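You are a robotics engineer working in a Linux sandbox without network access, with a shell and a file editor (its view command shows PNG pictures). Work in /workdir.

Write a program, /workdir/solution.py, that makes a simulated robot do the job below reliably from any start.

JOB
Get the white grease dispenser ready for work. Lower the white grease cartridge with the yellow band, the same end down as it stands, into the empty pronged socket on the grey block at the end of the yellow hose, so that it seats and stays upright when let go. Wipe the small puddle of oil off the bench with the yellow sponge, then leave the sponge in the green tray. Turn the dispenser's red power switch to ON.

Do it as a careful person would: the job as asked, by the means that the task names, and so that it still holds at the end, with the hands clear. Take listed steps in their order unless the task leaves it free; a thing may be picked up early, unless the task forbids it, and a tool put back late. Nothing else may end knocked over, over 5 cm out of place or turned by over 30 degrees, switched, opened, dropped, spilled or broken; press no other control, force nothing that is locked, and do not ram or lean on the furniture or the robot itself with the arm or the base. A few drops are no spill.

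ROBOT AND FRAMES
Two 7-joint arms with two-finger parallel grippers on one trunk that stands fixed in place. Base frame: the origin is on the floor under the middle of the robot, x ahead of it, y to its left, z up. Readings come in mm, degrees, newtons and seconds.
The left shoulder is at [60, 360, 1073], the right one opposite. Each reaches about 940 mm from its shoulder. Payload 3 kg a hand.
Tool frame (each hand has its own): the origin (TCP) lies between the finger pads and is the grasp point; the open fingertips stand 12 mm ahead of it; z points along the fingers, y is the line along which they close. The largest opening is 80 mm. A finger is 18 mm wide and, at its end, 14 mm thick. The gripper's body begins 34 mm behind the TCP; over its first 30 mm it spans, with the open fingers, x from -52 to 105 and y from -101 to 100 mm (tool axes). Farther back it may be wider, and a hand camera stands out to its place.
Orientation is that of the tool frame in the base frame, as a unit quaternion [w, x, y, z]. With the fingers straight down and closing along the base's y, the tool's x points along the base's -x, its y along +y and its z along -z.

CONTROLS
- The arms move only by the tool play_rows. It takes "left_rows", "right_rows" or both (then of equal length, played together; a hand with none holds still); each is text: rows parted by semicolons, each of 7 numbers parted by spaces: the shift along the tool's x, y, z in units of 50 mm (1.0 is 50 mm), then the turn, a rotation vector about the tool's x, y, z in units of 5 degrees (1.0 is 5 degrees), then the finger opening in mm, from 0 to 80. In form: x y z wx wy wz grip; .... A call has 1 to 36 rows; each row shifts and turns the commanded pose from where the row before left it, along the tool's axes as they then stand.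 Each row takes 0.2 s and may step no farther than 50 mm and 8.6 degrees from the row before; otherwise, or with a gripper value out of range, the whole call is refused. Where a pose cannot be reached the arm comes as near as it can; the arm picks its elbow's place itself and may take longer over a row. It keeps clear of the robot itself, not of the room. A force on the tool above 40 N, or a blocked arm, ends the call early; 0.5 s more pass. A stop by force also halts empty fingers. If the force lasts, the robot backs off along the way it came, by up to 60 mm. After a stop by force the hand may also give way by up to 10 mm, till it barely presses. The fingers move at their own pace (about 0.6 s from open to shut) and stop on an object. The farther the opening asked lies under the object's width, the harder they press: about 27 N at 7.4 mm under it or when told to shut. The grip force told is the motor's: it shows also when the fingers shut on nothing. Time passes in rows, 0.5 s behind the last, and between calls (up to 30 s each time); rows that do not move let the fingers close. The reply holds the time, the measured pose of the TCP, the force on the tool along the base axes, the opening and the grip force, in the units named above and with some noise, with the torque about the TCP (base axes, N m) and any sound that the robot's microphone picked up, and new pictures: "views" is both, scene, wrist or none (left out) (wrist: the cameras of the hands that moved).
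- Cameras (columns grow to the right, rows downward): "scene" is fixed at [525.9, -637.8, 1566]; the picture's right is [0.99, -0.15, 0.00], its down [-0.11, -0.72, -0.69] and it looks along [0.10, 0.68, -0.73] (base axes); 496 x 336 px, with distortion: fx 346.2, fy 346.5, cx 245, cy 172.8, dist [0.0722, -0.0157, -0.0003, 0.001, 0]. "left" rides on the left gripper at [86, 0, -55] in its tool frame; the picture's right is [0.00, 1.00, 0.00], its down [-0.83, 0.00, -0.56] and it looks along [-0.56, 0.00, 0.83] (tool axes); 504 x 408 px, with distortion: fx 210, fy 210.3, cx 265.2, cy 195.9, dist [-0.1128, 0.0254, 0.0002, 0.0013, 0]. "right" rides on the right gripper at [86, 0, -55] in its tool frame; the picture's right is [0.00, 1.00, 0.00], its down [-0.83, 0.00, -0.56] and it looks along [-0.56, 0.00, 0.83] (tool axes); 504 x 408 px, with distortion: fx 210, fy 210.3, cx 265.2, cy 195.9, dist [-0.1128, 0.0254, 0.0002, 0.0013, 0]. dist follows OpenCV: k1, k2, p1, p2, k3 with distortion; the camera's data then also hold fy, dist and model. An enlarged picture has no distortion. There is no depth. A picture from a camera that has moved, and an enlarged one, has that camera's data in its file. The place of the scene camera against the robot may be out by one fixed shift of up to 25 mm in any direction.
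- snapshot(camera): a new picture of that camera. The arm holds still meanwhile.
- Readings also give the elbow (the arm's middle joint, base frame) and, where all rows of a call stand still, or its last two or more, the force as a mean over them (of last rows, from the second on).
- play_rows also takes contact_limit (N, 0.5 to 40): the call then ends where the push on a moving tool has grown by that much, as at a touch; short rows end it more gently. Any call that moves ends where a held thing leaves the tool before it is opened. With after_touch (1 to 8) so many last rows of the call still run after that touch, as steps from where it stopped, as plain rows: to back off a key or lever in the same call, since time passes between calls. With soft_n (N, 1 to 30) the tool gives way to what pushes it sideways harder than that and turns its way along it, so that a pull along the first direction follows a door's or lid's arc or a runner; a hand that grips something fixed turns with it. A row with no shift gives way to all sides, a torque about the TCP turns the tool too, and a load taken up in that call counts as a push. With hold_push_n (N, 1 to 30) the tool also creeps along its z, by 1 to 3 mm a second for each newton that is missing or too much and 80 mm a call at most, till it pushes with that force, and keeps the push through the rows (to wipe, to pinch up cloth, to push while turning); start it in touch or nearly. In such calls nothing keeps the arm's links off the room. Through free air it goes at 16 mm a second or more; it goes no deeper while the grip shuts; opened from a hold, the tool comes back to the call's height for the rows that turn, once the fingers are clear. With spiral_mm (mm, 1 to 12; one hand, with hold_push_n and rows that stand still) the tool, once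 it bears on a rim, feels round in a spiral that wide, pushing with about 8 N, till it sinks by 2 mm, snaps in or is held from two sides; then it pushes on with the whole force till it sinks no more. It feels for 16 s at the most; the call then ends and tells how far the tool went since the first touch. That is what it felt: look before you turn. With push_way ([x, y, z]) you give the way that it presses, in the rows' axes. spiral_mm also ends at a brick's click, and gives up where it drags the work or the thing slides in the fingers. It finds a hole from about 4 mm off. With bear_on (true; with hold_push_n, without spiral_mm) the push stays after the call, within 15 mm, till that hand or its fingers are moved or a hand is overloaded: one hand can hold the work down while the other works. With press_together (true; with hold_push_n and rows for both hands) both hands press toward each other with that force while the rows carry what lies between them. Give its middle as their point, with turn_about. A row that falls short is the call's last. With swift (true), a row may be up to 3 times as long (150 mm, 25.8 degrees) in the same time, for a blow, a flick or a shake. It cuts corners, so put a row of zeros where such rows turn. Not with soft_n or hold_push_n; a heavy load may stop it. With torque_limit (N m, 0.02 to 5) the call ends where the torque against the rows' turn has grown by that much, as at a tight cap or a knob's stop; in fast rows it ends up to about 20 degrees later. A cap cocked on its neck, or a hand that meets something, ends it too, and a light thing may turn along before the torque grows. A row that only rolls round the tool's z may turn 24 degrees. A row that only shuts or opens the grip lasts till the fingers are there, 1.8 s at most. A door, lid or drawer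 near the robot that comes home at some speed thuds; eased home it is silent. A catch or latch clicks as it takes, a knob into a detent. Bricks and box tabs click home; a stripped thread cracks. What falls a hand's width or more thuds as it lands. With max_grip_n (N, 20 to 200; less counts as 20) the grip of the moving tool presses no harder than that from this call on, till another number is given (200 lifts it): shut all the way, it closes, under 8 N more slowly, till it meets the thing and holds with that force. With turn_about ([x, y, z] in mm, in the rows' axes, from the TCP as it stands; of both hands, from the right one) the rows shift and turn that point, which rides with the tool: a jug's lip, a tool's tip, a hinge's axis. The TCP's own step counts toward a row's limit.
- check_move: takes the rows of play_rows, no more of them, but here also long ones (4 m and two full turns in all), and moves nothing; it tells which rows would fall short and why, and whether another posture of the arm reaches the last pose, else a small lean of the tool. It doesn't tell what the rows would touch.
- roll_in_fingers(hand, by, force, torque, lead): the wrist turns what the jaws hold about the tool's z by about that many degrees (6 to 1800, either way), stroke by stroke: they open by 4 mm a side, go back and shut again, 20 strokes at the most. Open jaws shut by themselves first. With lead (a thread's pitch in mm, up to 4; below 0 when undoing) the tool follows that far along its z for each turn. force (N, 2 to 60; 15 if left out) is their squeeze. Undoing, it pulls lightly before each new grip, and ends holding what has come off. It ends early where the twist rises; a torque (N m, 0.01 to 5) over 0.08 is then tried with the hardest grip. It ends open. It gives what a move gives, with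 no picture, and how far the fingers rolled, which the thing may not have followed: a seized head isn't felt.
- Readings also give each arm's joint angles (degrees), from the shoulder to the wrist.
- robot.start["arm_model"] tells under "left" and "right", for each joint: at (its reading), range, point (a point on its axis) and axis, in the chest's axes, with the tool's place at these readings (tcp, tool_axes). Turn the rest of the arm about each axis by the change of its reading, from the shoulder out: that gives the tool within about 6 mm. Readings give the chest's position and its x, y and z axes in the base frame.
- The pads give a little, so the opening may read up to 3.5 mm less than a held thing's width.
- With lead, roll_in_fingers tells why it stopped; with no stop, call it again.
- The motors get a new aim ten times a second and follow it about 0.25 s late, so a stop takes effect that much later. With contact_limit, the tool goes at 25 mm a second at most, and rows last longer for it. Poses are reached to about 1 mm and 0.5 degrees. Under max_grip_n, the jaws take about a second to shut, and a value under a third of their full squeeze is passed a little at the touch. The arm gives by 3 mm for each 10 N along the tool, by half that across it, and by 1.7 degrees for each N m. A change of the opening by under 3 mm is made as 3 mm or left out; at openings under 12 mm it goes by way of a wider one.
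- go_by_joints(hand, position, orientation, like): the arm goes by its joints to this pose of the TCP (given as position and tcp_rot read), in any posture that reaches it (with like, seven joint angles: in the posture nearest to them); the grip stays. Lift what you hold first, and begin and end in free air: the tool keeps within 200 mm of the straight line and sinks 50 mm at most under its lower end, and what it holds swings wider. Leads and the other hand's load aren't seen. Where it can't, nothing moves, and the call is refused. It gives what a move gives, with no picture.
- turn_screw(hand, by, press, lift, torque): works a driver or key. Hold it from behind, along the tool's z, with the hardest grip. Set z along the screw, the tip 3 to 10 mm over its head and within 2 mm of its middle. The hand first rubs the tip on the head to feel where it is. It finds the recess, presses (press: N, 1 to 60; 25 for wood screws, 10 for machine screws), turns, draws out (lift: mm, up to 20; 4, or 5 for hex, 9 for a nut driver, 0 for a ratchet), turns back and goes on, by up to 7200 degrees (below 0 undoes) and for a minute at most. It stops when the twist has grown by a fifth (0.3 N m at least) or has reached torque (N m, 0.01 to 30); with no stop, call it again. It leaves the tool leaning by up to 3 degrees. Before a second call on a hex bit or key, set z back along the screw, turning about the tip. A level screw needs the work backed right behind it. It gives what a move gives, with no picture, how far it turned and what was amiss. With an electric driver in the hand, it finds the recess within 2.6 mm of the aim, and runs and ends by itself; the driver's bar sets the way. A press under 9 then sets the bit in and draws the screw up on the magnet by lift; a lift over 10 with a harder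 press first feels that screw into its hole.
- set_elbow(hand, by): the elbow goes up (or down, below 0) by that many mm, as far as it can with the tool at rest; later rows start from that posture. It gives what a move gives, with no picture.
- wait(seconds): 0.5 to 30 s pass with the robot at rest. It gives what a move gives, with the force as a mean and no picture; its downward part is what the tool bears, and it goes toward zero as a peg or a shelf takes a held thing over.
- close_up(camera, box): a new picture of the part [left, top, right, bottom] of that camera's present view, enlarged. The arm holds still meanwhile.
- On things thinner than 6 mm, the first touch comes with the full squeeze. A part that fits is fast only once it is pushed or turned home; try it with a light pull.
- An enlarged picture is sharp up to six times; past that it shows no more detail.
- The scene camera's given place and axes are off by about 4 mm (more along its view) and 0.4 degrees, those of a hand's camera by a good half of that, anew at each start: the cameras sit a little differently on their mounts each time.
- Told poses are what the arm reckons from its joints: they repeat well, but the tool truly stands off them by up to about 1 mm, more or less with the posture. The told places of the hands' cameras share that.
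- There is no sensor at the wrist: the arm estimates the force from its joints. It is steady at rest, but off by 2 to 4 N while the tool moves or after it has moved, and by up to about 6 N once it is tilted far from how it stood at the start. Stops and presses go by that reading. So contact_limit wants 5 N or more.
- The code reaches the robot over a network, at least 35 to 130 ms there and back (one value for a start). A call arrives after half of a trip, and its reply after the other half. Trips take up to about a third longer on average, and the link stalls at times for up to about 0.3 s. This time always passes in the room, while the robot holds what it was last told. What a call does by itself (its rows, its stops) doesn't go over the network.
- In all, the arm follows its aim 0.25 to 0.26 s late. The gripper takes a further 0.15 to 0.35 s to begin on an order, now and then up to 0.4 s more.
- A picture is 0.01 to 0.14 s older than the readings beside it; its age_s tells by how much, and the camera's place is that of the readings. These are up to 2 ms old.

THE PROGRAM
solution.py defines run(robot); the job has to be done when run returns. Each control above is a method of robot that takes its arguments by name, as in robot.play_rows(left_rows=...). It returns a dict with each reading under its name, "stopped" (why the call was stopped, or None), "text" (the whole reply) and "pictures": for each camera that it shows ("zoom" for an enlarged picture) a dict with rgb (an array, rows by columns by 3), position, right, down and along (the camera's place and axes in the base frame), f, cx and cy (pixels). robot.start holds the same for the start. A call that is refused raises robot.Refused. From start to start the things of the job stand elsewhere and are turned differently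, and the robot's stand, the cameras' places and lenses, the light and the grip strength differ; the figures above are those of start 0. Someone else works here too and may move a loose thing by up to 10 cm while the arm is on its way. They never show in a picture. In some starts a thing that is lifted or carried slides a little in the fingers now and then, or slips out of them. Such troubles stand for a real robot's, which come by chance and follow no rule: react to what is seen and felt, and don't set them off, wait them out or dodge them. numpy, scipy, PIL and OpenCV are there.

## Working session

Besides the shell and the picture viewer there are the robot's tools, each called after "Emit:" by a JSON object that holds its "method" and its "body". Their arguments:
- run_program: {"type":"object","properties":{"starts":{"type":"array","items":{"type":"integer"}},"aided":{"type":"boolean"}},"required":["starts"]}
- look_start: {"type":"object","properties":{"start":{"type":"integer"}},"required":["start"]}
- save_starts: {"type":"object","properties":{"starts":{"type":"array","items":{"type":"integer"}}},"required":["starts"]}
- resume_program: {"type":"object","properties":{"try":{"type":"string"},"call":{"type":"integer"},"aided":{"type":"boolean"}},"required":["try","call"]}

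Start 0 reads:
clock: 0.0
left_position: [561.4, 274.6, 1122.9]
left_tcp_rot: [0.0, -0.001, 1.0, 0.0]
left_contact_force: [0.0, 0.0, 0.0]
left_wrist_torque: [0.0, 0.0, 0.0]
left_gripper_width: 80.0
left_grip_force: 0.0
left_joint angles: [5.4, -8.7, 4.1, 120.7, 0.6, 67.9, 9.2]
left_elbow: [93.1, 350.9, 1398.1]
right_position: [488.0, -191.5, 1172.8]
right_tcp_rot: [0.0, 0.0, 1.0, 0.0]
right_contact_force: [0.0, 0.0, 0.0]
right_wrist_torque: [0.0, 0.0, 0.0]
right_gripper_width: 80.0
right_grip_force: 0.0
right_joint angles: [11.1, -18.5, 9.0, 123.1, 3.0, 75.2, 18.9]
right_elbow: [35.2, -352.0, 1399.0]
chest position: [0.1, -0.1, 1073.0]
chest axes: [[1.0, 0.0004, 0.0], [-0.0004, 1.0, 0.0], [0.0, 0.0, 1.0]]
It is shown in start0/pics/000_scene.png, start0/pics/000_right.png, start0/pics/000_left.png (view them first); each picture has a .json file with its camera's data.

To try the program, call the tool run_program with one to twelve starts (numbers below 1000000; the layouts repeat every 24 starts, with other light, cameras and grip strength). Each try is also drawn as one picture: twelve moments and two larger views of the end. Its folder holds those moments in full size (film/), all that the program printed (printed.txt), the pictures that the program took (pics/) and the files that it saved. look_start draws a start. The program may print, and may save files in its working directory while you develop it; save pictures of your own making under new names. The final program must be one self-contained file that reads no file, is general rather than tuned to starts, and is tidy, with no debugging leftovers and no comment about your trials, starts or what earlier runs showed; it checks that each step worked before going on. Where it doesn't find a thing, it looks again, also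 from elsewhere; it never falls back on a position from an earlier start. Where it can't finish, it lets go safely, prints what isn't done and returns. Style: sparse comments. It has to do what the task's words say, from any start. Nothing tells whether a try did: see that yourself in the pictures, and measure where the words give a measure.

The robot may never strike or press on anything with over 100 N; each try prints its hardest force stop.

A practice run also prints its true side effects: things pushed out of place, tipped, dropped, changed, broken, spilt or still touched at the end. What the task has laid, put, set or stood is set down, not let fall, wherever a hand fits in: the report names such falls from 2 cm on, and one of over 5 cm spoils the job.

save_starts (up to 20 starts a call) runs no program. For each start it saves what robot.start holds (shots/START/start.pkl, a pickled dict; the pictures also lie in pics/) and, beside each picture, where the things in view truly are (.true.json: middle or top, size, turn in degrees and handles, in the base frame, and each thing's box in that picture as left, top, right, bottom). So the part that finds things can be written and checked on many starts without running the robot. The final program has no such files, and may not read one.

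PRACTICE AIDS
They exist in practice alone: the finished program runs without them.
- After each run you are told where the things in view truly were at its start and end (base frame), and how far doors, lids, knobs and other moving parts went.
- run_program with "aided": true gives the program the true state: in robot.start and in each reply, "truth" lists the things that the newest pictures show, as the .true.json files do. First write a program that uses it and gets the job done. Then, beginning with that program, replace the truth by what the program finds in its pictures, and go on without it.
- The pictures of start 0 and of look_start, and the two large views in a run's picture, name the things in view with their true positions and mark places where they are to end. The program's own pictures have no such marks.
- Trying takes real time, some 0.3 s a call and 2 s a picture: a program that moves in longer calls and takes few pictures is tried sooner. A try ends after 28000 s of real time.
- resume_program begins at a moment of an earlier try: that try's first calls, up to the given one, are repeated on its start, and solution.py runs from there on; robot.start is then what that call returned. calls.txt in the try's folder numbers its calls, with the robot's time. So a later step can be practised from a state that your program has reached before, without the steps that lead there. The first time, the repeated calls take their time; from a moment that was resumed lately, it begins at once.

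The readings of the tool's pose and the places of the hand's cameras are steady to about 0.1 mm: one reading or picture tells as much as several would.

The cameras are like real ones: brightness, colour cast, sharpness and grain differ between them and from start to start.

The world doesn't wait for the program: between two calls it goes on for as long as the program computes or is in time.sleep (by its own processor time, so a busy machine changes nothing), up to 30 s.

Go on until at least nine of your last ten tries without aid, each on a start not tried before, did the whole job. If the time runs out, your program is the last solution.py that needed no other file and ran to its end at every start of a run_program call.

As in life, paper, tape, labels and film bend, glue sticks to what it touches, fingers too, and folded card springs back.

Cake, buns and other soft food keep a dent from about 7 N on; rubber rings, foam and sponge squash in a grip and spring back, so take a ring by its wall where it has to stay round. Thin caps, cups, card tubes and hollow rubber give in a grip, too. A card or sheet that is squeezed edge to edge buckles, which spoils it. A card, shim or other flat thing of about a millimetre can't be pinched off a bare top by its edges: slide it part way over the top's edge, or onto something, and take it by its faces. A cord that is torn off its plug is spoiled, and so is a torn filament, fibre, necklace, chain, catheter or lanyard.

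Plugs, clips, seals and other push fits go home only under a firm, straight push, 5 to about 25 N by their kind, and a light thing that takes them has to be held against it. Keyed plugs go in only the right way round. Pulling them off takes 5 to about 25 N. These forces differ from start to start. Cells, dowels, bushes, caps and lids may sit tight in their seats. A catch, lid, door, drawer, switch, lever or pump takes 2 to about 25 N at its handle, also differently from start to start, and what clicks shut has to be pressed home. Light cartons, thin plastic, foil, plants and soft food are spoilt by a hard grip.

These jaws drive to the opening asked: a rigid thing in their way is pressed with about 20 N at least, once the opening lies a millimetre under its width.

```bash
cd /workdir; ls -laR . | head -50; cat start0/pics/*.json; nproc; python3 -c "import cv2, scipy, numpy; print(cv2.__version__, scipy.__version__, numpy.__version__)"
```

```text
.:
total 16
drwxr-xr-x  4 agent agent 4096 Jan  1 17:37 .
drwxr-xr-x 22 root  root  4096 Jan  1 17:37 ..
drwxr-xr-x  2 agent agent 4096 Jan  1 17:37 pics
drwxr-xr-x  3 agent agent 4096 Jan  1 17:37 start0

./pics:
total 8
drwxr-xr-x 2 agent agent 4096 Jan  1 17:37 .
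drwxr-xr-x 4 agent agent 4096 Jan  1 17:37 ..

./start0:
total 12
drwxr-xr-x 3 agent agent 4096 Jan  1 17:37 .
drwxr-xr-x 4 agent agent 4096 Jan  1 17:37 ..
drwxr-xr-x 2 agent agent 4096 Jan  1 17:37 pics

./start0/pics:
total 824
drwxr-xr-x 2 agent agent   4096 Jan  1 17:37 .
drwxr-xr-x 3 agent agent   4096 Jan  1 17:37 ..
-rw-r--r-- 1 agent agent    272 Jan  1  1970 000_left.json
-rw-r--r-- 1 agent agent 241439 Jan  1  1970 000_left.png
-rw-r--r-- 1 agent agent    270 Jan  1  1970 000_right.json
-rw-r--r-- 1 agent agent 291702 Jan  1  1970 000_right.png
-rw-r--r-- 1 agent agent    275 Jan  1  1970 000_scene.json
-rw-r--r-- 1 agent agent 282756 Jan  1  1970 000_scene.png
{"position": [475.4, 274.3, 1177.7], "right": [-0.0003, 1.0, 0.0007], "down": [0.8276, -0.0001, 0.5614], "along": [0.5614, 0.0007, -0.8276], "f": 210.0, "cx": 265.2, "cy": 195.9, "fy": 210.3, "dist": [-0.1128, 0.0254, 0.0002, 0.0013, 0], "model": "radial", "age_s": 0.028}{"position": [402.0, -191.7, 1227.7], "right": [0.0002, 1.0, 0.0004], "down": [0.8278, -0.0004, 0.561], "along": [0.561, 0.0002, -0.8278], "f": 210.0, "cx": 265.2, "cy": 195.9, "fy": 210.3, "dist": [-0.1128, 0.0254, 0.0002, 0.0013, 0], "model": "radial", "age_s": 0.014}{"position": [525.9, -637.8, 1566.0], "right": [0.9888, -0.1493, 0.0], "down": [-0.1084, -0.7178, -0.6878], "along": [0.1027, 0.6801, -0.7259], "f": 346.2, "cx": 245.0, "cy": 172.8, "fy": 346.5, "dist": [0.0722, -0.0157, -0.0003, 0.001, 0], "model": "radial", "age_s": 0.091}2
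4.12.0 1.16.1 2.3.5
```

View /workdir/start0/pics/000_scene.png

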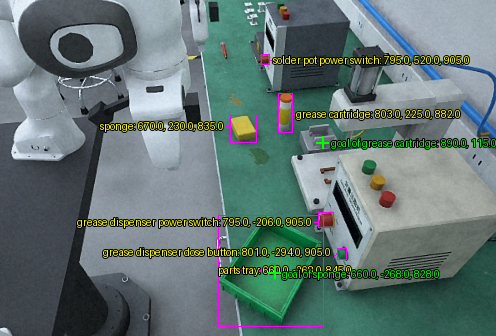

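View /workdir/start0/pics/000_right.png

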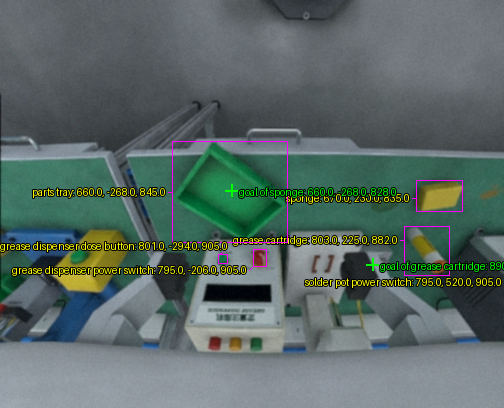

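View /workdir/start0/pics/000_left.png

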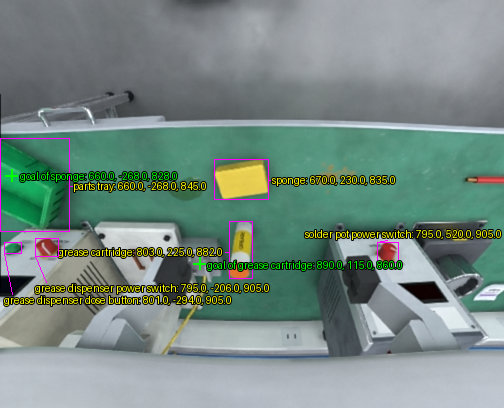

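Emit:
{"method": "save_starts", "body": {"starts": [0,1,2,3,4,5,6,7,8,9,10,11,12,13,14,15,16,17,18,19]}}

```text
shots/0: start.pkl, pics/000_scene.true.json, pics/000_right.true.json, pics/000_left.true.json
shots/1: start.pkl, pics/000_scene.true.json, pics/000_right.true.json, pics/000_left.true.json
shots/2: start.pkl, pics/000_scene.true.json, pics/000_right.true.json, pics/000_left.true.json
shots/3: start.pkl, pics/000_scene.true.json, pics/000_right.true.json, pics/000_left.true.json
shots/4: start.pkl, pics/000_scene.true.json, pics/000_right.true.json, pics/000_left.true.json
shots/5: start.pkl, pics/000_scene.true.json, pics/000_right.true.json, pics/000_left.true.json
shots/6: start.pkl, pics/000_scene.true.json, pics/000_right.true.json, pics/000_left.true.json
shots/7: start.pkl, pics/000_scene.true.json, pics/000_right.true.json, pics/000_left.true.json
shots/8: start.pkl, pics/000_scene.true.json, pics/000_right.true.json, pics/000_left.true.json
shots/9: start.pkl, pics/000_scene.true.json, pics/000_right.true.json, pics/000_left.true.json
shots/10: start.pkl, pics/000_scene.true.json, pics/000_right.true.json, pics/000_left.true.json
shots/11: start.pkl, pics/000_scene.true.json, pics/000_right.true.json, pics/000_left.true.json
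shots/12: start.pkl, pics/000_scene.true.json, pics/000_right.true.json, pics/000_left.true.json
shots/13: start.pkl, pics/000_scene.true.json, pics/000_right.true.json, pics/000_left.true.json
shots/14: start.pkl, pics/000_scene.true.json, pics/000_right.true.json, pics/000_left.true.json
shots/15: start.pkl, pics/000_scene.true.json, pics/000_right.true.json, pics/000_left.true.json
shots/16: start.pkl, pics/000_scene.true.json, pics/000_right.true.json, pics/000_left.true.json
shots/17: start.pkl, pics/000_scene.true.json, pics/000_right.true.json, pics/000_left.true.json
shots/18: start.pkl, pics/000_scene.true.json, pics/000_right.true.json, pics/000_left.true.json
shots/19: start.pkl, pics/000_scene.true.json, pics/000_right.true.json, pics/000_left.true.json
```

Emit:
{"method": "save_starts", "body": {"starts": [20,21,22,23,24,25,26,27,28,29,30,31,32,33,34,35,36,37,38,39]}}

```text
shots/20: start.pkl, pics/000_scene.true.json, pics/000_right.true.json, pics/000_left.true.json
shots/21: start.pkl, pics/000_scene.true.json, pics/000_right.true.json, pics/000_left.true.json
shots/22: start.pkl, pics/000_scene.true.json, pics/000_right.true.json, pics/000_left.true.json
shots/23: start.pkl, pics/000_scene.true.json, pics/000_right.true.json, pics/000_left.true.json
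shots/24: start.pkl, pics/000_scene.true.json, pics/000_right.true.json, pics/000_left.true.json
shots/25: start.pkl, pics/000_scene.true.json, pics/000_right.true.json, pics/000_left.true.json
shots/26: start.pkl, pics/000_scene.true.json, pics/000_right.true.json, pics/000_left.true.json
shots/27: start.pkl, pics/000_scene.true.json, pics/000_right.true.json, pics/000_left.true.json
shots/28: start.pkl, pics/000_scene.true.json, pics/000_right.true.json, pics/000_left.true.json
shots/29: start.pkl, pics/000_scene.true.json, pics/000_right.true.json, pics/000_left.true.json
shots/30: start.pkl, pics/000_scene.true.json, pics/000_right.true.json, pics/000_left.true.json
shots/31: start.pkl, pics/000_scene.true.json, pics/000_right.true.json, pics/000_left.true.json
shots/32: start.pkl, pics/000_scene.true.json, pics/000_right.true.json, pics/000_left.true.json
shots/33: start.pkl, pics/000_scene.true.json, pics/000_right.true.json, pics/000_left.true.json
shots/34: start.pkl, pics/000_scene.true.json, pics/000_right.true.json, pics/000_left.true.json
shots/35: start.pkl, pics/000_scene.true.json, pics/000_right.true.json, pics/000_left.true.json
shots/36: start.pkl, pics/000_scene.true.json, pics/000_right.true.json, pics/000_left.true.json
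shots/37: start.pkl, pics/000_scene.true.json, pics/000_right.true.json, pics/000_left.true.json
shots/38: start.pkl, pics/000_scene.true.json, pics/000_right.true.json, pics/000_left.true.json
shots/39: start.pkl, pics/000_scene.true.json, pics/000_right.true.json, pics/000_left.true.json
```

```bash
cd /workdir; ls shots/0 shots/0/pics; cat shots/0/pics/000_scene.true.json; echo; python3 -c "
import pickle
d=pickle.load(open('shots/0/start.pkl','rb'))
for k,v in d.items():
    if k=='pictures':
        for c,p in v.items(): print(c,{a:(b if a!='rgb' else b.shape) for a,b in p.items()})
    else: print(k,v)
"
```

```text
shots/0:
pics
start.pkl

shots/0/pics:
000_left.json
000_left.png
000_left.true.json
000_right.json
000_right.png
000_right.true.json
000_scene.json
000_scene.png
000_scene.true.json
{"time_s": 0.0, "things": [{"name": "grease cartridge", "centre": [803.0, 225.0, 882.0], "size": [37.0, 37.0, 125.0], "yaw": -93.0, "tilt": 0, "foot_top_z": [820.0, 945.0], "box": [278, 93, 292, 132]}, {"name": "cartridge socket", "top": [890.0, 115.0, 860.0], "size": [43.0, 43.0], "yaw": -90.0}, {"name": "sponge", "centre": [670.0, 230.0, 835.0], "corners": [[635.0, 268.0, 837.0], [650.0, 183.0, 837.0], [705.0, 193.0, 837.0], [690.0, 278.0, 837.0]], "top_z": 850.0, "box": [230, 115, 256, 142]}, {"name": "parts tray", "centre": [660.0, -268.0, 845.0], "size": [200.0, 150.0, 50.0], "yaw": 49.0, "tilt": 0, "foot_top_z": [820.0, 870.0], "box": [218, 215, 323, 326]}, {"name": "grease dispenser power switch", "centre": [795.0, -206.0, 905.0], "handles": [[792.0, -206.0, 905.0]], "moves": "turns", "axis": [1.0, 0.0, 0.0], "pivot": [810.0, -206.0, 905.0], "now": 0.0, "shut_open": [0.0, 90.0], "box": [318, 212, 333, 227]}, {"name": "solder pot power switch", "centre": [795.0, 520.0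, 905.0], "handles": [[792.0, 520.0, 905.0]], "moves": "turns", "axis": [1.0, 0.0, 0.0], "pivot": [810.0, 520.0, 905.0], "now": 0.0, "shut_open": [0.0, 90.0], "box": [261, 54, 269, 64]}, {"name": "grease dispenser dose button", "centre": [801.0, -294.0, 905.0], "handles": [[795.0, -294.0, 905.0]], "moves": "slides", "axis": [1.0, 0.0, 0.0], "now": -0.0, "shut_open": [0.0, 2.0], "box": [337, 248, 346, 259]}]}
stopped None
text clock: 0.0
left_position: [561.4, 274.6, 1122.9]
left_tcp_rot: [0.0, -0.001, 1.0, 0.0]
left_contact_force: [0.0, 0.0, 0.0]
left_wrist_torque: [0.0, 0.0, 0.0]
left_gripper_width: 80.0
left_grip_force: 0.0
left_joint angles: [5.4, -8.7, 4.1, 120.7, 0.6, 67.9, 9.2]
left_elbow: [93.1, 350.9, 1398.1]
right_position: [488.0, -191.5, 1172.8]
right_tcp_rot: [0.0, 0.0, 1.0, 0.0]
right_contact_force: [0.0, 0.0, 0.0]
right_wrist_torque: [0.0, 0.0, 0.0]
right_gripper_width: 80.0
right_grip_force: 0.0
right_joint angles: [11.1, -18.5, 9.0, 123.1, 3.0, 75.2, 18.9]
right_elbow: [35.2, -352.0, 1399.0]
chest position: [0.1, -0.1, 1073.0]
chest axes: [[1.0, 0.0004, 0.0], [-0.0004, 1.0, 0.0], [0.0, 0.0, 1.0]]
clock 0.0
left_position [561.4, 274.6, 1122.9]
left_tcp_rot [0.0, -0.001, 1.0, 0.0]
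left_contact_force [0.0, 0.0, 0.0]
left_wrist_torque [0.0, 0.0, 0.0]
left_gripper_width 80.0
left_grip_force 0.0
left_joint angles [5.4, -8.7, 4.1, 120.7, 0.6, 67.9, 9.2]
left_elbow [93.1, 350.9, 1398.1]
right_position [488.0, -191.5, 1172.8]
right_tcp_rot [0.0, 0.0, 1.0, 0.0]
right_contact_force [0.0, 0.0, 0.0]
right_wrist_torque [0.0, 0.0, 0.0]
right_gripper_width 80.0
right_grip_force 0.0
right_joint angles [11.1, -18.5, 9.0, 123.1, 3.0, 75.2, 18.9]
right_elbow [35.2, -352.0, 1399.0]
chest position [0.1, -0.1, 1073.0]
chest axes [[1.0, 0.0004, 0.0], [-0.0004, 1.0, 0.0], [0.0, 0.0, 1.0]]
scene {'position': array([ 525.9, -637.8, 1566. ]), 'right': array([ 0.9888, -0.1493,  0.    ]), 'down': array([-0.1084, -0.7178, -0.6878]), 'along': array([ 0.1027,  0.6801, -0.7259]), 'f': 346.2, 'cx': 245.0, 'cy': 172.8, 'fy': 346.5, 'dist': array([ 0.0722, -0.0157, -0.0003,  0.001 ,  0.    ]), 'model': 'radial', 'age_s': 0.091, 'rgb': (336, 496, 3)}
right {'position': array([ 402. , -191.7, 1227.7]), 'right': array([2.e-04, 1.e+00, 4.e-04]), 'down': array([ 8.278e-01, -4.000e-04,  5.610e-01]), 'along': array([ 5.610e-01,  2.000e-04, -8.278e-01]), 'f': 210.0, 'cx': 265.2, 'cy': 195.9, 'fy': 210.3, 'dist': array([-0.1128,  0.0254,  0.0002,  0.0013,  0.    ]), 'model': 'radial', 'age_s': 0.014, 'rgb': (408, 504, 3)}
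left {'position': array([ 475.4,  274.3, 1177.7]), 'right': array([-3.e-04,  1.e+00,  7.e-04]), 'down': array([ 8.276e-01, -1.000e-04,  5.614e-01]), 'along': array([ 5.614e-01,  7.000e-04, -8.276e-01]), 'f': 210.0, 'cx': 265.2, 'cy': 195.9, 'fy': 210.3, 'dist': array([-0.1128,  0.0254,  0.0002,  0.0013,  0.    ]), 'model': 'radial', 'age_s': 0.028, 'rgb': (408, 504, 3)}
arm_model {'left': {'at': [5.42, -8.66, 4.06, 120.72, 0.65, 67.93, 9.23], 'range': [[-164.0, 164.0], [-99.0, 99.0], [-164.0, 164.0], [6.0, 174.0], [-164.0, 164.0], [-33.0, 179.0], [-209.0, 119.0]], 'point': [[60.0, 360.0, 0.0], [60.0, 360.0, 0.0], [12.6, 364.5, 312.4], [93.1, 351.0, 324.8], [474.8, 288.3, 256.9], [474.8, 288.3, 256.9], [561.7, 274.3, 149.9]], 'axis': [[0.0, 0.0, -1.0], [0.0945, 0.9955, 0.0], [0.1499, -0.0142, -0.9886], [0.1639, 0.9864, 0.0107], [-0.9148, 0.148, 0.3759], [0.1598, 0.9872, 0.0002], [0.0001, -0.0002, 1.0]], 'slides': [False, False, False, False, False, False, False], 'tcp': [561.7, 274.3, 49.9], 'tool_axes': [[-1.0, -0.0006, 0.0001], [-0.0006, 1.0, 0.0002], [-0.0001, 0.0002, -1.0]]}, 'right': {'at': [11.13, -18.48, 9.02, 123.13, 2.97, 75.19, 18.93], 'range': [[-164.0, 164.0], [-99.0, 99.0], [-164.0, 164.0], [6.0, 174.0], [-164.0, 164.0], [-33.0, 179.0], [-209.0, 119.0]], 'point': [[60.0, -360.0, 0.0], [60.0, -360.0, 0.0], [-38.3, -379.3, 299.7], [35.0, -351.7, 325.5], [404.7, -220.4, 306.8], [404.7, -220.4, 306.8], [487.9, -191.8, 199.8]], 'axis': [[0.0, 0.0, 1.0], [-0.1931, 0.9812, 0.0], [-0.3111, -0.0612, 0.9484], [-0.3367, 0.9403, -0.0497], [0.9143, 0.3138, -0.2562], [-0.3246, 0.9459, 0.0003], [-0.0007, 0.0001, -1.0]], 'slides': [False, False, False, False, False, False, False], 'tcp': [487.8, -191.8, 99.8], 'tool_axes': [[-1.0, -0.0001, 0.0007], [-0.0001, 1.0, 0.0001], [-0.0007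, 0.0001, -1.0]]}}
```

```bash
cd /workdir; mkdir -p dev; cat > dev/lib.py <<'E'
import pickle, json, numpy as np, cv2
def load(s): return pickle.load(open(f'/workdir/shots/{s}/start.pkl','rb'))
def truth(s):
    t={}
    for c in ('scene','left','right'):
        for th in json.load(open(f'/workdir/shots/{s}/pics/000_{c}.true.json'))['things']:
            t.setdefault(th['name'],th)
    return t
def save(name,rgb): cv2.imwrite(name,np.ascontiguousarray(rgb[...,::-1]))
def grid(ims,n):
    h=max(i.shape[0] for i in ims); w=max(i.shape[1] for i in ims)
    ims=[np.pad(i,((0,h-i.shape[0]),(0,w-i.shape[1]),(0,0))) for i in ims]
    while len(ims)%n: ims.append(np.zeros_like(ims[0]))
    return np.vstack([np.hstack(ims[i:i+n]) for i in range(0,len(ims),n)])
E
cd dev; python3 -c "
from lib import *
for s in range(40):
    t=truth(s); d=load(s)
    def g(n,k): return t[n].get(k) if n in t else None
    print(s,'cart',g('grease cartridge','centre'),g('grease cartridge','size'),'sock',g('cartridge socket','top'),g('cartridge socket','yaw'),'sp',g('sponge','centre'),'tray',g('parts tray','centre'),g('parts tray','yaw'),'sw',g('grease dispenser power switch','centre'),'sold',g('solder pot power switch','centre'), [n for n in t if n not in truth(0)])
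for k in range(2):
  ims=[]
  for s in range(12*k,12*k+12):
    im=load(s)['scene']['rgb'].copy(); cv2.putText(im,str(s),(5,20),0,0.7,(255,255,0),2); ims.append(im)
  save(f'g{k}.png',grid(ims,4))
"
```

```text
0 cart [803.0, 225.0, 882.0] [37.0, 37.0, 125.0] sock [890.0, 115.0, 860.0] -90.0 sp [670.0, 230.0, 835.0] tray [660.0, -268.0, 845.0] 49.0 sw [795.0, -206.0, 905.0] sold [795.0, 520.0, 905.0] []
1 cart [367.0, 921.0, 882.0] [37.0, 37.0, 125.0] sock [548.0, 711.0, 860.0] -45.0 sp [311.0, 637.0, 835.0] tray [648.0, 295.0, 845.0] 163.0 sw [708.0, 417.0, 905.0] sold None ['grease dispenser grease nozzle']
2 cart [824.0, 311.0, 882.0] [37.0, 37.0, 125.0] sock [940.0, 65.0, 860.0] -90.0 sp [720.0, 180.0, 835.0] tray [731.0, -214.0, 845.0] 59.0 sw [845.0, -256.0, 905.0] sold [845.0, 470.0, 905.0] ['grease dispenser grease nozzle']
3 cart [735.0, 197.0, 882.0] [37.0, 37.0, 125.0] sock [890.0, 15.0, 860.0] -90.0 sp [670.0, 130.0, 835.0] tray [662.0, -381.0, 845.0] 71.0 sw [795.0, -306.0, 905.0] sold [795.0, 420.0, 905.0] ['grease dispenser grease nozzle', 'coil bench right drawer']
4 cart [842.0, 345.0, 882.0] [37.0, 37.0, 125.0] sock [890.0, 115.0, 860.0] -90.0 sp [670.0, 230.0, 835.0] tray [668.0, -250.0, 845.0] 87.0 sw [795.0, -206.0, 905.0] sold None ['grease dispenser grease nozzle']
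5 cart [905.0, 273.0, 882.0] [37.0, 37.0, 125.0] sock [890.0, 65.0, 860.0] -90.0 sp [670.0, 180.0, 835.0] tray [692.0, -271.0, 845.0] -178.0 sw [795.0, -256.0, 905.0] sold [795.0, 470.0, 905.0] ['grease dispenser grease nozzle', 'coil bench right drawer']
6 cart [773.0, 266.0, 882.0] [37.0, 37.0, 125.0] sock [890.0, 15.0, 860.0] -90.0 sp [670.0, 130.0, 835.0] tray [635.0, -239.0, 845.0] -94.0 sw [795.0, -306.0, 905.0] sold [795.0, 420.0, 905.0] ['grease dispenser grease nozzle']
7 cart [713.0, 316.0, 882.0] [37.0, 37.0, 125.0] sock [890.0, 115.0, 860.0] -90.0 sp [670.0, 230.0, 835.0] tray [658.0, -61.0, 845.0] 22.0 sw [795.0, -206.0, 905.0] sold None ['grease dispenser grease nozzle', 'coil bench right drawer']
8 cart [874.0, 185.0, 882.0] [37.0, 37.0, 125.0] sock [890.0, 65.0, 860.0] -90.0 sp [670.0, 180.0, 835.0] tray [674.0, -117.0, 845.0] 176.0 sw [795.0, -256.0, 905.0] sold [795.0, 470.0, 905.0] ['grease dispenser grease nozzle']
9 cart [864.0, 262.0, 882.0] [37.0, 37.0, 125.0] sock [890.0, 65.0, 860.0] -90.0 sp [670.0, 180.0, 835.0] tray [674.0, -246.0, 845.0] 46.0 sw [795.0, -256.0, 905.0] sold [795.0, 470.0, 905.0] ['grease dispenser grease nozzle']
10 cart [773.0, 388.0, 882.0] [37.0, 37.0, 125.0] sock [890.0, 115.0, 860.0] -90.0 sp [670.0, 230.0, 835.0] tray [655.0, -286.0, 845.0] 14.0 sw [795.0, -206.0, 905.0] sold [795.0, 520.0, 905.0] ['grease dispenser grease nozzle']
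11 cart [738.0, 247.0, 882.0] [37.0, 37.0, 125.0] sock [890.0, 65.0, 860.0] -90.0 sp [670.0, 180.0, 835.0] tray [685.0, -228.0, 845.0] -105.0 sw [795.0, -256.0, 905.0] sold [795.0, 470.0, 905.0] ['grease dispenser grease nozzle']
12 cart [732.0, 168.0, 882.0] [37.0, 37.0, 125.0] sock [890.0, 65.0, 860.0] -90.0 sp [670.0, 180.0, 835.0] tray [689.0, -321.0, 845.0] -9.0 sw [795.0, -256.0, 905.0] sold [795.0, 470.0, 905.0] ['grease dispenser grease nozzle']
13 cart [780.0, 181.0, 882.0] [37.0, 37.0, 125.0] sock [840.0, 15.0, 860.0] -90.0 sp [620.0, 130.0, 835.0] tray [596.0, -271.0, 845.0] -174.0 sw [745.0, -306.0, 905.0] sold [745.0, 420.0, 905.0] ['grease dispenser grease nozzle']
14 cart [375.0, 785.0, 882.0] [37.0, 37.0, 125.0] sock [583.0, 605.0, 860.0] -45.0 sp [347.0, 530.0, 835.0] tray [624.0, 255.0, 845.0] 87.0 sw [743.0, 310.0, 905.0] sold None ['grease dispenser grease nozzle']
15 cart [737.0, 282.0, 882.0] [37.0, 37.0, 125.0] sock [890.0, 65.0, 860.0] -90.0 sp [670.0, 180.0, 835.0] tray [634.0, -157.0, 845.0] 90.0 sw [795.0, -256.0, 905.0] sold None ['grease dispenser grease nozzle']
16 cart [913.0, 270.0, 882.0] [37.0, 37.0, 125.0] sock [940.0, 115.0, 860.0] -90.0 sp [720.0, 230.0, 835.0] tray [753.0, -268.0, 845.0] -81.0 sw [845.0, -206.0, 905.0] sold [845.0, 520.0, 905.0] ['coil bench right drawer', 'grease dispenser grease nozzle']
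17 cart [716.0, 277.0, 882.0] [37.0, 37.0, 125.0] sock [890.0, 65.0, 860.0] -90.0 sp [670.0, 180.0, 835.0] tray [681.0, -204.0, 845.0] 35.0 sw [795.0, -256.0, 905.0] sold [795.0, 470.0, 905.0] ['grease dispenser grease nozzle', 'coil bench right drawer']
18 cart [758.0, 367.0, 882.0] [37.0, 37.0, 125.0] sock [890.0, 115.0, 860.0] -90.0 sp [670.0, 230.0, 835.0] tray [666.0, -154.0, 845.0] 119.0 sw [795.0, -206.0, 905.0] sold [795.0, 520.0, 905.0] ['grease dispenser grease nozzle']
19 cart [718.0, 289.0, 882.0] [37.0, 37.0, 125.0] sock [890.0, 15.0, 860.0] -90.0 sp [670.0, 130.0, 835.0] tray [652.0, -272.0, 845.0] -65.0 sw [795.0, -306.0, 905.0] sold None []
20 cart [776.0, 401.0, 882.0] [37.0, 37.0, 125.0] sock [890.0, 115.0, 860.0] -90.0 sp [670.0, 230.0, 835.0] tray [695.0, -246.0, 845.0] 118.0 sw [795.0, -206.0, 905.0] sold None ['grease dispenser grease nozzle', 'coil bench right drawer', 'staking press left button']
21 cart [935.0, 377.0, 882.0] [37.0, 37.0, 125.0] sock [890.0, 115.0, 860.0] -90.0 sp [670.0, 230.0, 835.0] tray [656.0, -100.0, 845.0] -8.0 sw [795.0, -206.0, 905.0] sold [795.0, 520.0, 905.0] ['grease dispenser grease nozzle']
22 cart [655.0, 263.0, 882.0] [37.0, 37.0, 125.0] sock [890.0, 65.0, 860.0] -90.0 sp [670.0, 180.0, 835.0] tray [692.0, -264.0, 845.0] 122.0 sw [795.0, -256.0, 905.0] sold None []
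23 cart [758.0, 123.0, 882.0] [37.0, 37.0, 125.0] sock [890.0, 15.0, 860.0] -90.0 sp [670.0, 130.0, 835.0] tray [701.0, -267.0, 845.0] -91.0 sw [795.0, -306.0, 905.0] sold [795.0, 420.0, 905.0] ['grease dispenser grease nozzle']
24 cart [803.0, 225.0, 882.0] [37.0, 37.0, 125.0] sock [890.0, 115.0, 860.0] -90.0 sp [670.0, 230.0, 835.0] tray [660.0, -268.0, 845.0] 49.0 sw [795.0, -206.0, 905.0] sold [795.0, 520.0, 905.0] ['grease dispenser grease nozzle', 'coil bench right drawer', 'staking press left button']
25 cart [367.0, 921.0, 882.0] [37.0, 37.0, 125.0] sock [548.0, 711.0, 860.0] -45.0 sp [311.0, 637.0, 835.0] tray [648.0, 295.0, 845.0] 163.0 sw [708.0, 417.0, 905.0] sold [195.0, 930.0, 905.0] ['crimped cable lead']
26 cart [824.0, 311.0, 882.0] [37.0, 37.0, 125.0] sock [940.0, 65.0, 860.0] -90.0 sp [720.0, 180.0, 835.0] tray [731.0, -214.0, 845.0] 59.0 sw [845.0, -256.0, 905.0] sold None ['crimped cable lead']
27 cart [735.0, 197.0, 882.0] [37.0, 37.0, 125.0] sock [890.0, 15.0, 860.0] -90.0 sp [670.0, 130.0, 835.0] tray [662.0, -381.0, 845.0] 71.0 sw [795.0, -306.0, 905.0] sold [795.0, 420.0, 905.0] ['grease dispenser grease nozzle', 'coil bench right drawer']
28 cart [842.0, 345.0, 882.0] [37.0, 37.0, 125.0] sock [890.0, 115.0, 860.0] -90.0 sp [670.0, 230.0, 835.0] tray [668.0, -250.0, 845.0] 87.0 sw [795.0, -206.0, 905.0] sold [795.0, 520.0, 905.0] ['grease dispenser grease nozzle', 'coil bench right drawer']
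29 cart [905.0, 273.0, 882.0] [37.0, 37.0, 125.0] sock [890.0, 65.0, 860.0] -90.0 sp [670.0, 180.0, 835.0] tray [692.0, -271.0, 845.0] -178.0 sw [795.0, -256.0, 905.0] sold None ['grease dispenser grease nozzle', 'crimped cable lead', 'coil bench right drawer']
30 cart [773.0, 266.0, 882.0] [37.0, 37.0, 125.0] sock [890.0, 15.0, 860.0] -90.0 sp [670.0, 130.0, 835.0] tray [635.0, -239.0, 845.0] -94.0 sw [795.0, -306.0, 905.0] sold None ['grease dispenser grease nozzle']
31 cart [713.0, 316.0, 882.0] [37.0, 37.0, 125.0] sock [890.0, 115.0, 860.0] -90.0 sp [670.0, 230.0, 835.0] tray [658.0, -61.0, 845.0] 23.0 sw [795.0, -206.0, 905.0] sold [795.0, 520.0, 905.0] ['grease dispenser grease nozzle']
32 cart [874.0, 185.0, 882.0] [37.0, 37.0, 125.0] sock [890.0, 65.0, 860.0] -90.0 sp [670.0, 180.0, 835.0] tray [674.0, -117.0, 845.0] 176.0 sw [795.0, -256.0, 905.0] sold None ['grease dispenser grease nozzle']
33 cart [864.0, 262.0, 882.0] [37.0, 37.0, 125.0] sock [890.0, 65.0, 860.0] -90.0 sp [670.0, 180.0, 835.0] tray [674.0, -246.0, 845.0] 46.0 sw [795.0, -256.0, 905.0] sold [795.0, 470.0, 905.0] ['grease dispenser grease nozzle', 'coil bench right drawer']
34 cart [773.0, 388.0, 882.0] [37.0, 37.0, 125.0] sock [890.0, 115.0, 860.0] -90.0 sp [670.0, 230.0, 835.0] tray [655.0, -286.0, 845.0] 14.0 sw [795.0, -206.0, 905.0] sold [795.0, 520.0, 905.0] ['grease dispenser grease nozzle']
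35 cart [738.0, 247.0, 882.0] [37.0, 37.0, 125.0] sock [890.0, 65.0, 860.0] -90.0 sp [670.0, 180.0, 835.0] tray [685.0, -228.0, 845.0] -105.0 sw [795.0, -256.0, 905.0] sold None ['grease dispenser grease nozzle', 'coil bench right drawer']
36 cart [732.0, 168.0, 882.0] [37.0, 37.0, 125.0] sock [890.0, 65.0, 860.0] -90.0 sp [670.0, 180.0, 835.0] tray [689.0, -321.0, 845.0] -9.0 sw [795.0, -256.0, 905.0] sold None []
37 cart [780.0, 181.0, 882.0] [37.0, 37.0, 125.0] sock [840.0, 15.0, 860.0] -90.0 sp [620.0, 130.0, 835.0] tray [596.0, -271.0, 845.0] -174.0 sw [745.0, -306.0, 905.0] sold [745.0, 420.0, 905.0] ['grease dispenser grease nozzle', 'coil bench right drawer']
38 cart [375.0, 785.0, 882.0] [37.0, 37.0, 125.0] sock [583.0, 605.0, 860.0] -45.0 sp [347.0, 530.0, 835.0] tray [624.0, 255.0, 845.0] 87.0 sw [743.0, 310.0, 905.0] sold [230.0, 824.0, 905.0] ['grease dispenser grease nozzle']
39 cart [737.0, 282.0, 882.0] [37.0, 37.0, 125.0] sock [890.0, 65.0, 860.0] -90.0 sp [670.0, 180.0, 835.0] tray [634.0, -157.0, 845.0] 90.0 sw [795.0, -256.0, 905.0] sold [795.0, 470.0, 905.0] ['grease dispenser grease nozzle']Traceback (most recent call last):
  File "<string>", line 10, in <module>
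    im=load(s)['scene']['rgb'].copy(); cv2.putText(im,str(s),(5,20),0,0.7,(255,255,0),2); ims.append(im)
       ~~~~~~~^^^^^^^^^
KeyError: 'scene'
```

View /workdir/dev/g0.png

```text
The path /workdir/dev/g0.png does not exist. Please provide a valid path.
```

```bash
cd /workdir/dev; python3 -c "
from lib import *
print(load(0).keys())
for k in range(2):
  ims=[]
  for s in range(12*k,12*k+12):
    im=load(s)['pictures']['scene']['rgb'].copy(); cv2.putText(im,str(s),(5,20),0,0.7,(255,255,0),2); ims.append(im)
  save(f'g{k}.png',grid(ims,4))
for s in range(24):
    d=load(s); p=d['pictures']['scene']; print(s,d['left_position'],d['right_position'],d['left_tcp_rot'],p['position'],p['along'],p['f'],p['rgb'].shape,d['pictures']['left']['f'],d['pictures']['left']['rgb'].shape,d['chest position'])
for s in (1,3,20,25):
    for n,t in truth(s).items():
        if n not in truth(0) : print(s,t)
print(truth(1))
"
```

```text
dict_keys(['stopped', 'text', 'clock', 'left_position', 'left_tcp_rot', 'left_contact_force', 'left_wrist_torque', 'left_gripper_width', 'left_grip_force', 'left_joint angles', 'left_elbow', 'right_position', 'right_tcp_rot', 'right_contact_force', 'right_wrist_torque', 'right_gripper_width', 'right_grip_force', 'right_joint angles', 'right_elbow', 'chest position', 'chest axes', 'pictures', 'arm_model'])
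0 [561.4, 274.6, 1122.9] [488.0, -191.5, 1172.8] [0.0, -0.001, 1.0, 0.0] [ 525.9 -637.8 1566. ] [ 0.1027  0.6801 -0.7259] 346.2 (336, 496, 3) 210.0 (408, 504, 3) [0.1, -0.1, 1073.0]
1 [355.4, 498.3, 1134.4] [551.6, 4.7, 1097.4] [0.0, 0.0, 1.0, 0.0] [-287.7  563.1 1538.3] [ 0.8068  0.0583 -0.588 ] 450.7 (336, 496, 3) 210.0 (408, 504, 3) [-0.2, -0.0, 1073.1]
2 [564.0, 198.3, 1120.3] [611.5, -239.9, 1185.6] [0.0, 0.0, 1.0, 0.0] [ 910.4  427.4 1683.9] [-0.2735 -0.4709 -0.8387] 325.6 (336, 496, 3) 210.0 (408, 504, 3) [0.0, 0.0, 1072.9]
3 [660.9, 195.1, 1146.3] [532.6, -347.5, 1119.7] [0.0, 0.0, 1.0, 0.0] [  490.4 -1110.5  1667.5] [ 0.1099  0.7967 -0.5943] 450.7 (336, 496, 3) 210.0 (408, 504, 3) [0.1, -0.2, 1072.9]
4 [476.0, 205.6, 1137.2] [504.7, -154.5, 1152.2] [0.0, 0.0, 1.0, 0.0] [ 408.   845.1 1800.9] [ 0.2766 -0.6869 -0.6721] 450.7 (336, 496, 3) 210.0 (408, 504, 3) [-0.0, -0.1, 1073.0]
5 [611.2, 222.8, 1166.8] [620.7, -224.5, 1161.0] [0.0, 0.0, 1.0, 0.0] [ 504.6 -706.4 1438.5] [ 0.1673  0.8004 -0.5757] 394.6 (336, 496, 3) 210.0 (408, 504, 3) [-0.1, 0.0, 1072.8]
6 [590.8, 175.1, 1132.0] [471.0, -233.9, 1121.7] [0.0, 0.0, 1.0, 0.0] [ 454.2 -627.1 1479.4] [ 0.2108  0.7344 -0.6451] 368.4 (336, 496, 3) 210.0 (408, 504, 3) [-0.1, -0.0, 1072.9]
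7 [499.1, 283.5, 1155.7] [515.0, -158.7, 1117.8] [0.0, 0.0, 1.0, 0.0] [ 605.9 -412.  1667.7] [ 0.0422  0.5697 -0.8208] 389.8 (336, 496, 3) 210.0 (408, 504, 3) [-0.1, 0.0, 1073.0]
8 [570.0, 168.9, 1131.7] [577.4, -333.1, 1190.1] [0.0, 0.0, 1.0, 0.0] [ 769.4  518.1 1513.1] [-0.0767 -0.7433 -0.6646] 349.2 (336, 496, 3) 210.0 (408, 504, 3) [-0.0, 0.1, 1073.1]
9 [527.6, 240.5, 1174.1] [514.0, -183.7, 1165.9] [-0.001, -0.001, 1.0, 0.0] [ 490.1 -635.8 1541.8] [ 0.1982  0.7044 -0.6816] 368.9 (336, 496, 3) 210.0 (408, 504, 3) [-0.0, -0.1, 1073.1]
10 [590.5, 311.7, 1175.4] [518.0, -145.9, 1148.6] [-0.001, 0.001, 1.0, -0.001] [ 630.  -535.9 1682.5] [-0.0221  0.5717 -0.8202] 293.1 (336, 496, 3) 210.0 (408, 504, 3) [0.1, -0.0, 1073.1]
11 [505.8, 237.3, 1090.7] [528.7, -205.9, 1186.9] [0.0, -0.001, 1.0, 0.0] [ 541.6 -983.  1631.1] [ 0.0808  0.8113 -0.579 ] 450.7 (336, 496, 3) 210.0 (408, 504, 3) [-0.1, 0.1, 1072.8]
12 [623.3, 218.9, 1151.9] [565.7, -226.4, 1179.9] [0.0, 0.0, 1.0, 0.0] [ 673.9  795.4 1738.2] [ 0.0042 -0.7582 -0.652 ] 450.7 (336, 496, 3) 210.0 (408, 504, 3) [-0.1, -0.1, 1073.0]
13 [501.3, 202.0, 1168.1] [522.8, -358.6, 1183.9] [0.0, 0.0, 1.0, 0.0] [ 598.2  774.3 1732.6] [ 0.0284 -0.7546 -0.6556] 450.7 (336, 496, 3) 210.0 (408, 504, 3) [-0.1, 0.1, 1072.9]
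14 [326.4, 400.5, 1154.4] [480.1, 71.8, 1186.0] [0.0, 0.0, 1.0, -0.001] [ 634.8  -49.4 1685.6] [-0.1276  0.5716 -0.8105] 337.4 (336, 496, 3) 210.0 (408, 504, 3) [0.1, -0.0, 1073.0]
15 [495.9, 205.2, 1131.7] [510.4, -169.0, 1165.9] [0.0, 0.0, 1.0, 0.0] [ 477.5 -430.1 1647.2] [ 0.1876  0.5519 -0.8125] 367.0 (336, 496, 3) 210.0 (408, 504, 3) [0.1, -0.0, 1073.1]
16 [599.8, 231.5, 1125.1] [553.3, -271.3, 1096.7] [0.0, -0.001, 1.0, 0.0] [ 817.4  885.9 1712.1] [-0.0514 -0.7784 -0.6257] 450.7 (336, 496, 3) 210.0 (408, 504, 3) [0.1, -0.0, 1072.9]
17 [603.7, 274.0, 1145.5] [576.5, -247.9, 1084.5] [0.0, -0.001, 1.0, 0.0] [ 824.   658.2 1421.6] [-0.243  -0.7966 -0.5536] 385.3 (336, 496, 3) 210.0 (408, 504, 3) [-0.0, -0.2, 1072.9]
18 [564.9, 327.4, 1121.6] [530.1, -183.9, 1153.0] [0.0, 0.001, 1.0, 0.0] [ 656.2 1041.9 1627.9] [ 0.0194 -0.8325 -0.5537] 450.7 (336, 496, 3) 210.0 (408, 504, 3) [0.1, 0.2, 1073.1]
19 [521.3, 196.3, 1188.4] [500.9, -328.8, 1182.2] [0.0, 0.0, 1.0, 0.0] [ 567.9 -654.2 1562. ] [ 0.059   0.6913 -0.7202] 333.3 (336, 496, 3) 210.0 (408, 504, 3) [-0.0, -0.0, 1073.1]
20 [458.2, 259.0, 1148.6] [616.0, -283.8, 1092.4] [0.0, 0.0, 1.0, 0.0] [ 409.1 1287.2 2003.3] [ 0.1938 -0.7575 -0.6234] 450.7 (336, 496, 3) 210.0 (408, 504, 3) [0.2, -0.1, 1073.1]
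21 [553.5, 321.8, 1116.1] [495.1, -153.5, 1154.1] [0.0, 0.001, 1.0, 0.0] [ 502.1 -730.4 1863.9] [ 0.1184  0.684  -0.7198] 450.7 (336, 496, 3) 210.0 (408, 504, 3) [-0.0, 0.0, 1072.8]
22 [503.4, 191.0, 1116.3] [491.3, -278.0, 1170.9] [0.0, 0.0, 1.0, 0.0] [ 551.3 -581.4 1656.2] [ 0.2201  0.581  -0.7836] 385.7 (336, 496, 3) 210.0 (408, 504, 3) [0.1, -0.1, 1073.0]
23 [653.0, 131.4, 1109.8] [512.3, -230.3, 1169.2] [0.0, 0.0, 1.0, 0.0] [ 317.8 -648.7 1386.8] [ 0.4611  0.7294 -0.5054] 427.3 (336, 496, 3) 210.0 (408, 504, 3) [0.0, -0.0, 1072.8]
1 {'name': 'grease dispenser grease nozzle', 'centre': [651.0, 608.0, 1025.0], 'moves': 'slides', 'axis': [0.0, 0.0, -1.0], 'now': -0.0, 'shut_open': [0.0, 77.0], 'box': [247, 113, 257, 137]}
3 {'name': 'grease dispenser grease nozzle', 'centre': [890.0, -130.0, 1025.0], 'moves': 'slides', 'axis': [0.0, 0.0, -1.0], 'now': -0.0, 'shut_open': [0.0, 77.0], 'box': [342, 132, 353, 146]}
3 {'name': 'coil bench right drawer', 'centre': [709.0, -270.0, 721.0], 'handles': [[548.0, -270.0, 735.0]], 'moves': 'slides', 'axis': [-1.0, 0.0, 0.0], 'now': 0.0, 'shut_open': [0.0, 336.0], 'box': [226, 238, 243, 276]}
20 {'name': 'grease dispenser grease nozzle', 'centre': [890.0, -30.0, 1025.0], 'moves': 'slides', 'axis': [0.0, 0.0, -1.0], 'now': -0.0, 'shut_open': [0.0, 77.0], 'box': [207, 148, 214, 161]}
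20 {'name': 'coil bench right drawer', 'centre': [709.0, -170.0, 721.0], 'handles': [[548.0, -170.0, 735.0]], 'moves': 'slides', 'axis': [-1.0, 0.0, 0.0], 'now': 0.0, 'shut_open': [0.0, 336.0], 'box': [284, 174, 303, 228]}
20 {'name': 'staking press left button', 'centre': [781.0, -650.0, 925.0], 'handles': [[775.0, -650.0, 925.0]], 'moves': 'slides', 'axis': [1.0, 0.0, 0.0], 'now': -0.0, 'shut_open': [0.0, 2.0], 'box': [270, 91, 274, 99]}
25 {'name': 'crimped cable lead', 'centre': [-69.0, 1016.0, 827.0], 'size': [145.0, 18.0, 14.0], 'yaw': -45.0, 'tilt': 0, 'foot_top_z': [820.0, 834.0], 'box': [154, 99, 169, 115]}
{'grease cartridge': {'name': 'grease cartridge', 'centre': [367.0, 921.0, 882.0], 'size': [37.0, 37.0, 125.0], 'yaw': -28.0, 'tilt': 0, 'foot_top_z': [820.0, 945.0], 'box': [85, 203, 108, 259]}, 'cartridge socket': {'name': 'cartridge socket', 'top': [548.0, 711.0, 860.0], 'size': [43.0, 43.0], 'yaw': -45.0}, 'sponge': {'name': 'sponge', 'centre': [311.0, 637.0, 835.0], 'corners': [[260.0, 638.0, 837.0], [330.0, 588.0, 837.0], [363.0, 635.0, 837.0], [292.0, 684.0, 837.0]], 'top_z': 850.0, 'box': [204, 252, 253, 300]}, 'parts tray': {'name': 'parts tray', 'centre': [648.0, 295.0, 845.0], 'size': [200.0, 150.0, 50.0], 'yaw': 163.0, 'tilt': 0, 'foot_top_z': [820.0, 870.0], 'box': [337, 144, 411, 213]}, 'grease dispenser power switch': {'name': 'grease dispenser power switch', 'centre': [708.0, 417.0, 905.0], 'handles': [[706.0, 414.0, 905.0]], 'moves': 'turns', 'axis': [0.71, 0.71, 0.0], 'pivot': [718.0, 427.0, 905.0], 'now': 0.0, 'shut_open': [0.0, 90.0], 'box': [319, 136, 333, 150]}, 'grease dispenser grease nozzle': {'name': 'grease dispenser grease nozzle', 'centre': [651.0, 608.0, 1025.0], 'moves': 'slides', 'axis': [0.0, 0.0, -1.0], 'now': -0.0, 'shut_open':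 [0.0, 77.0], 'box': [247, 113, 257, 137]}}
```

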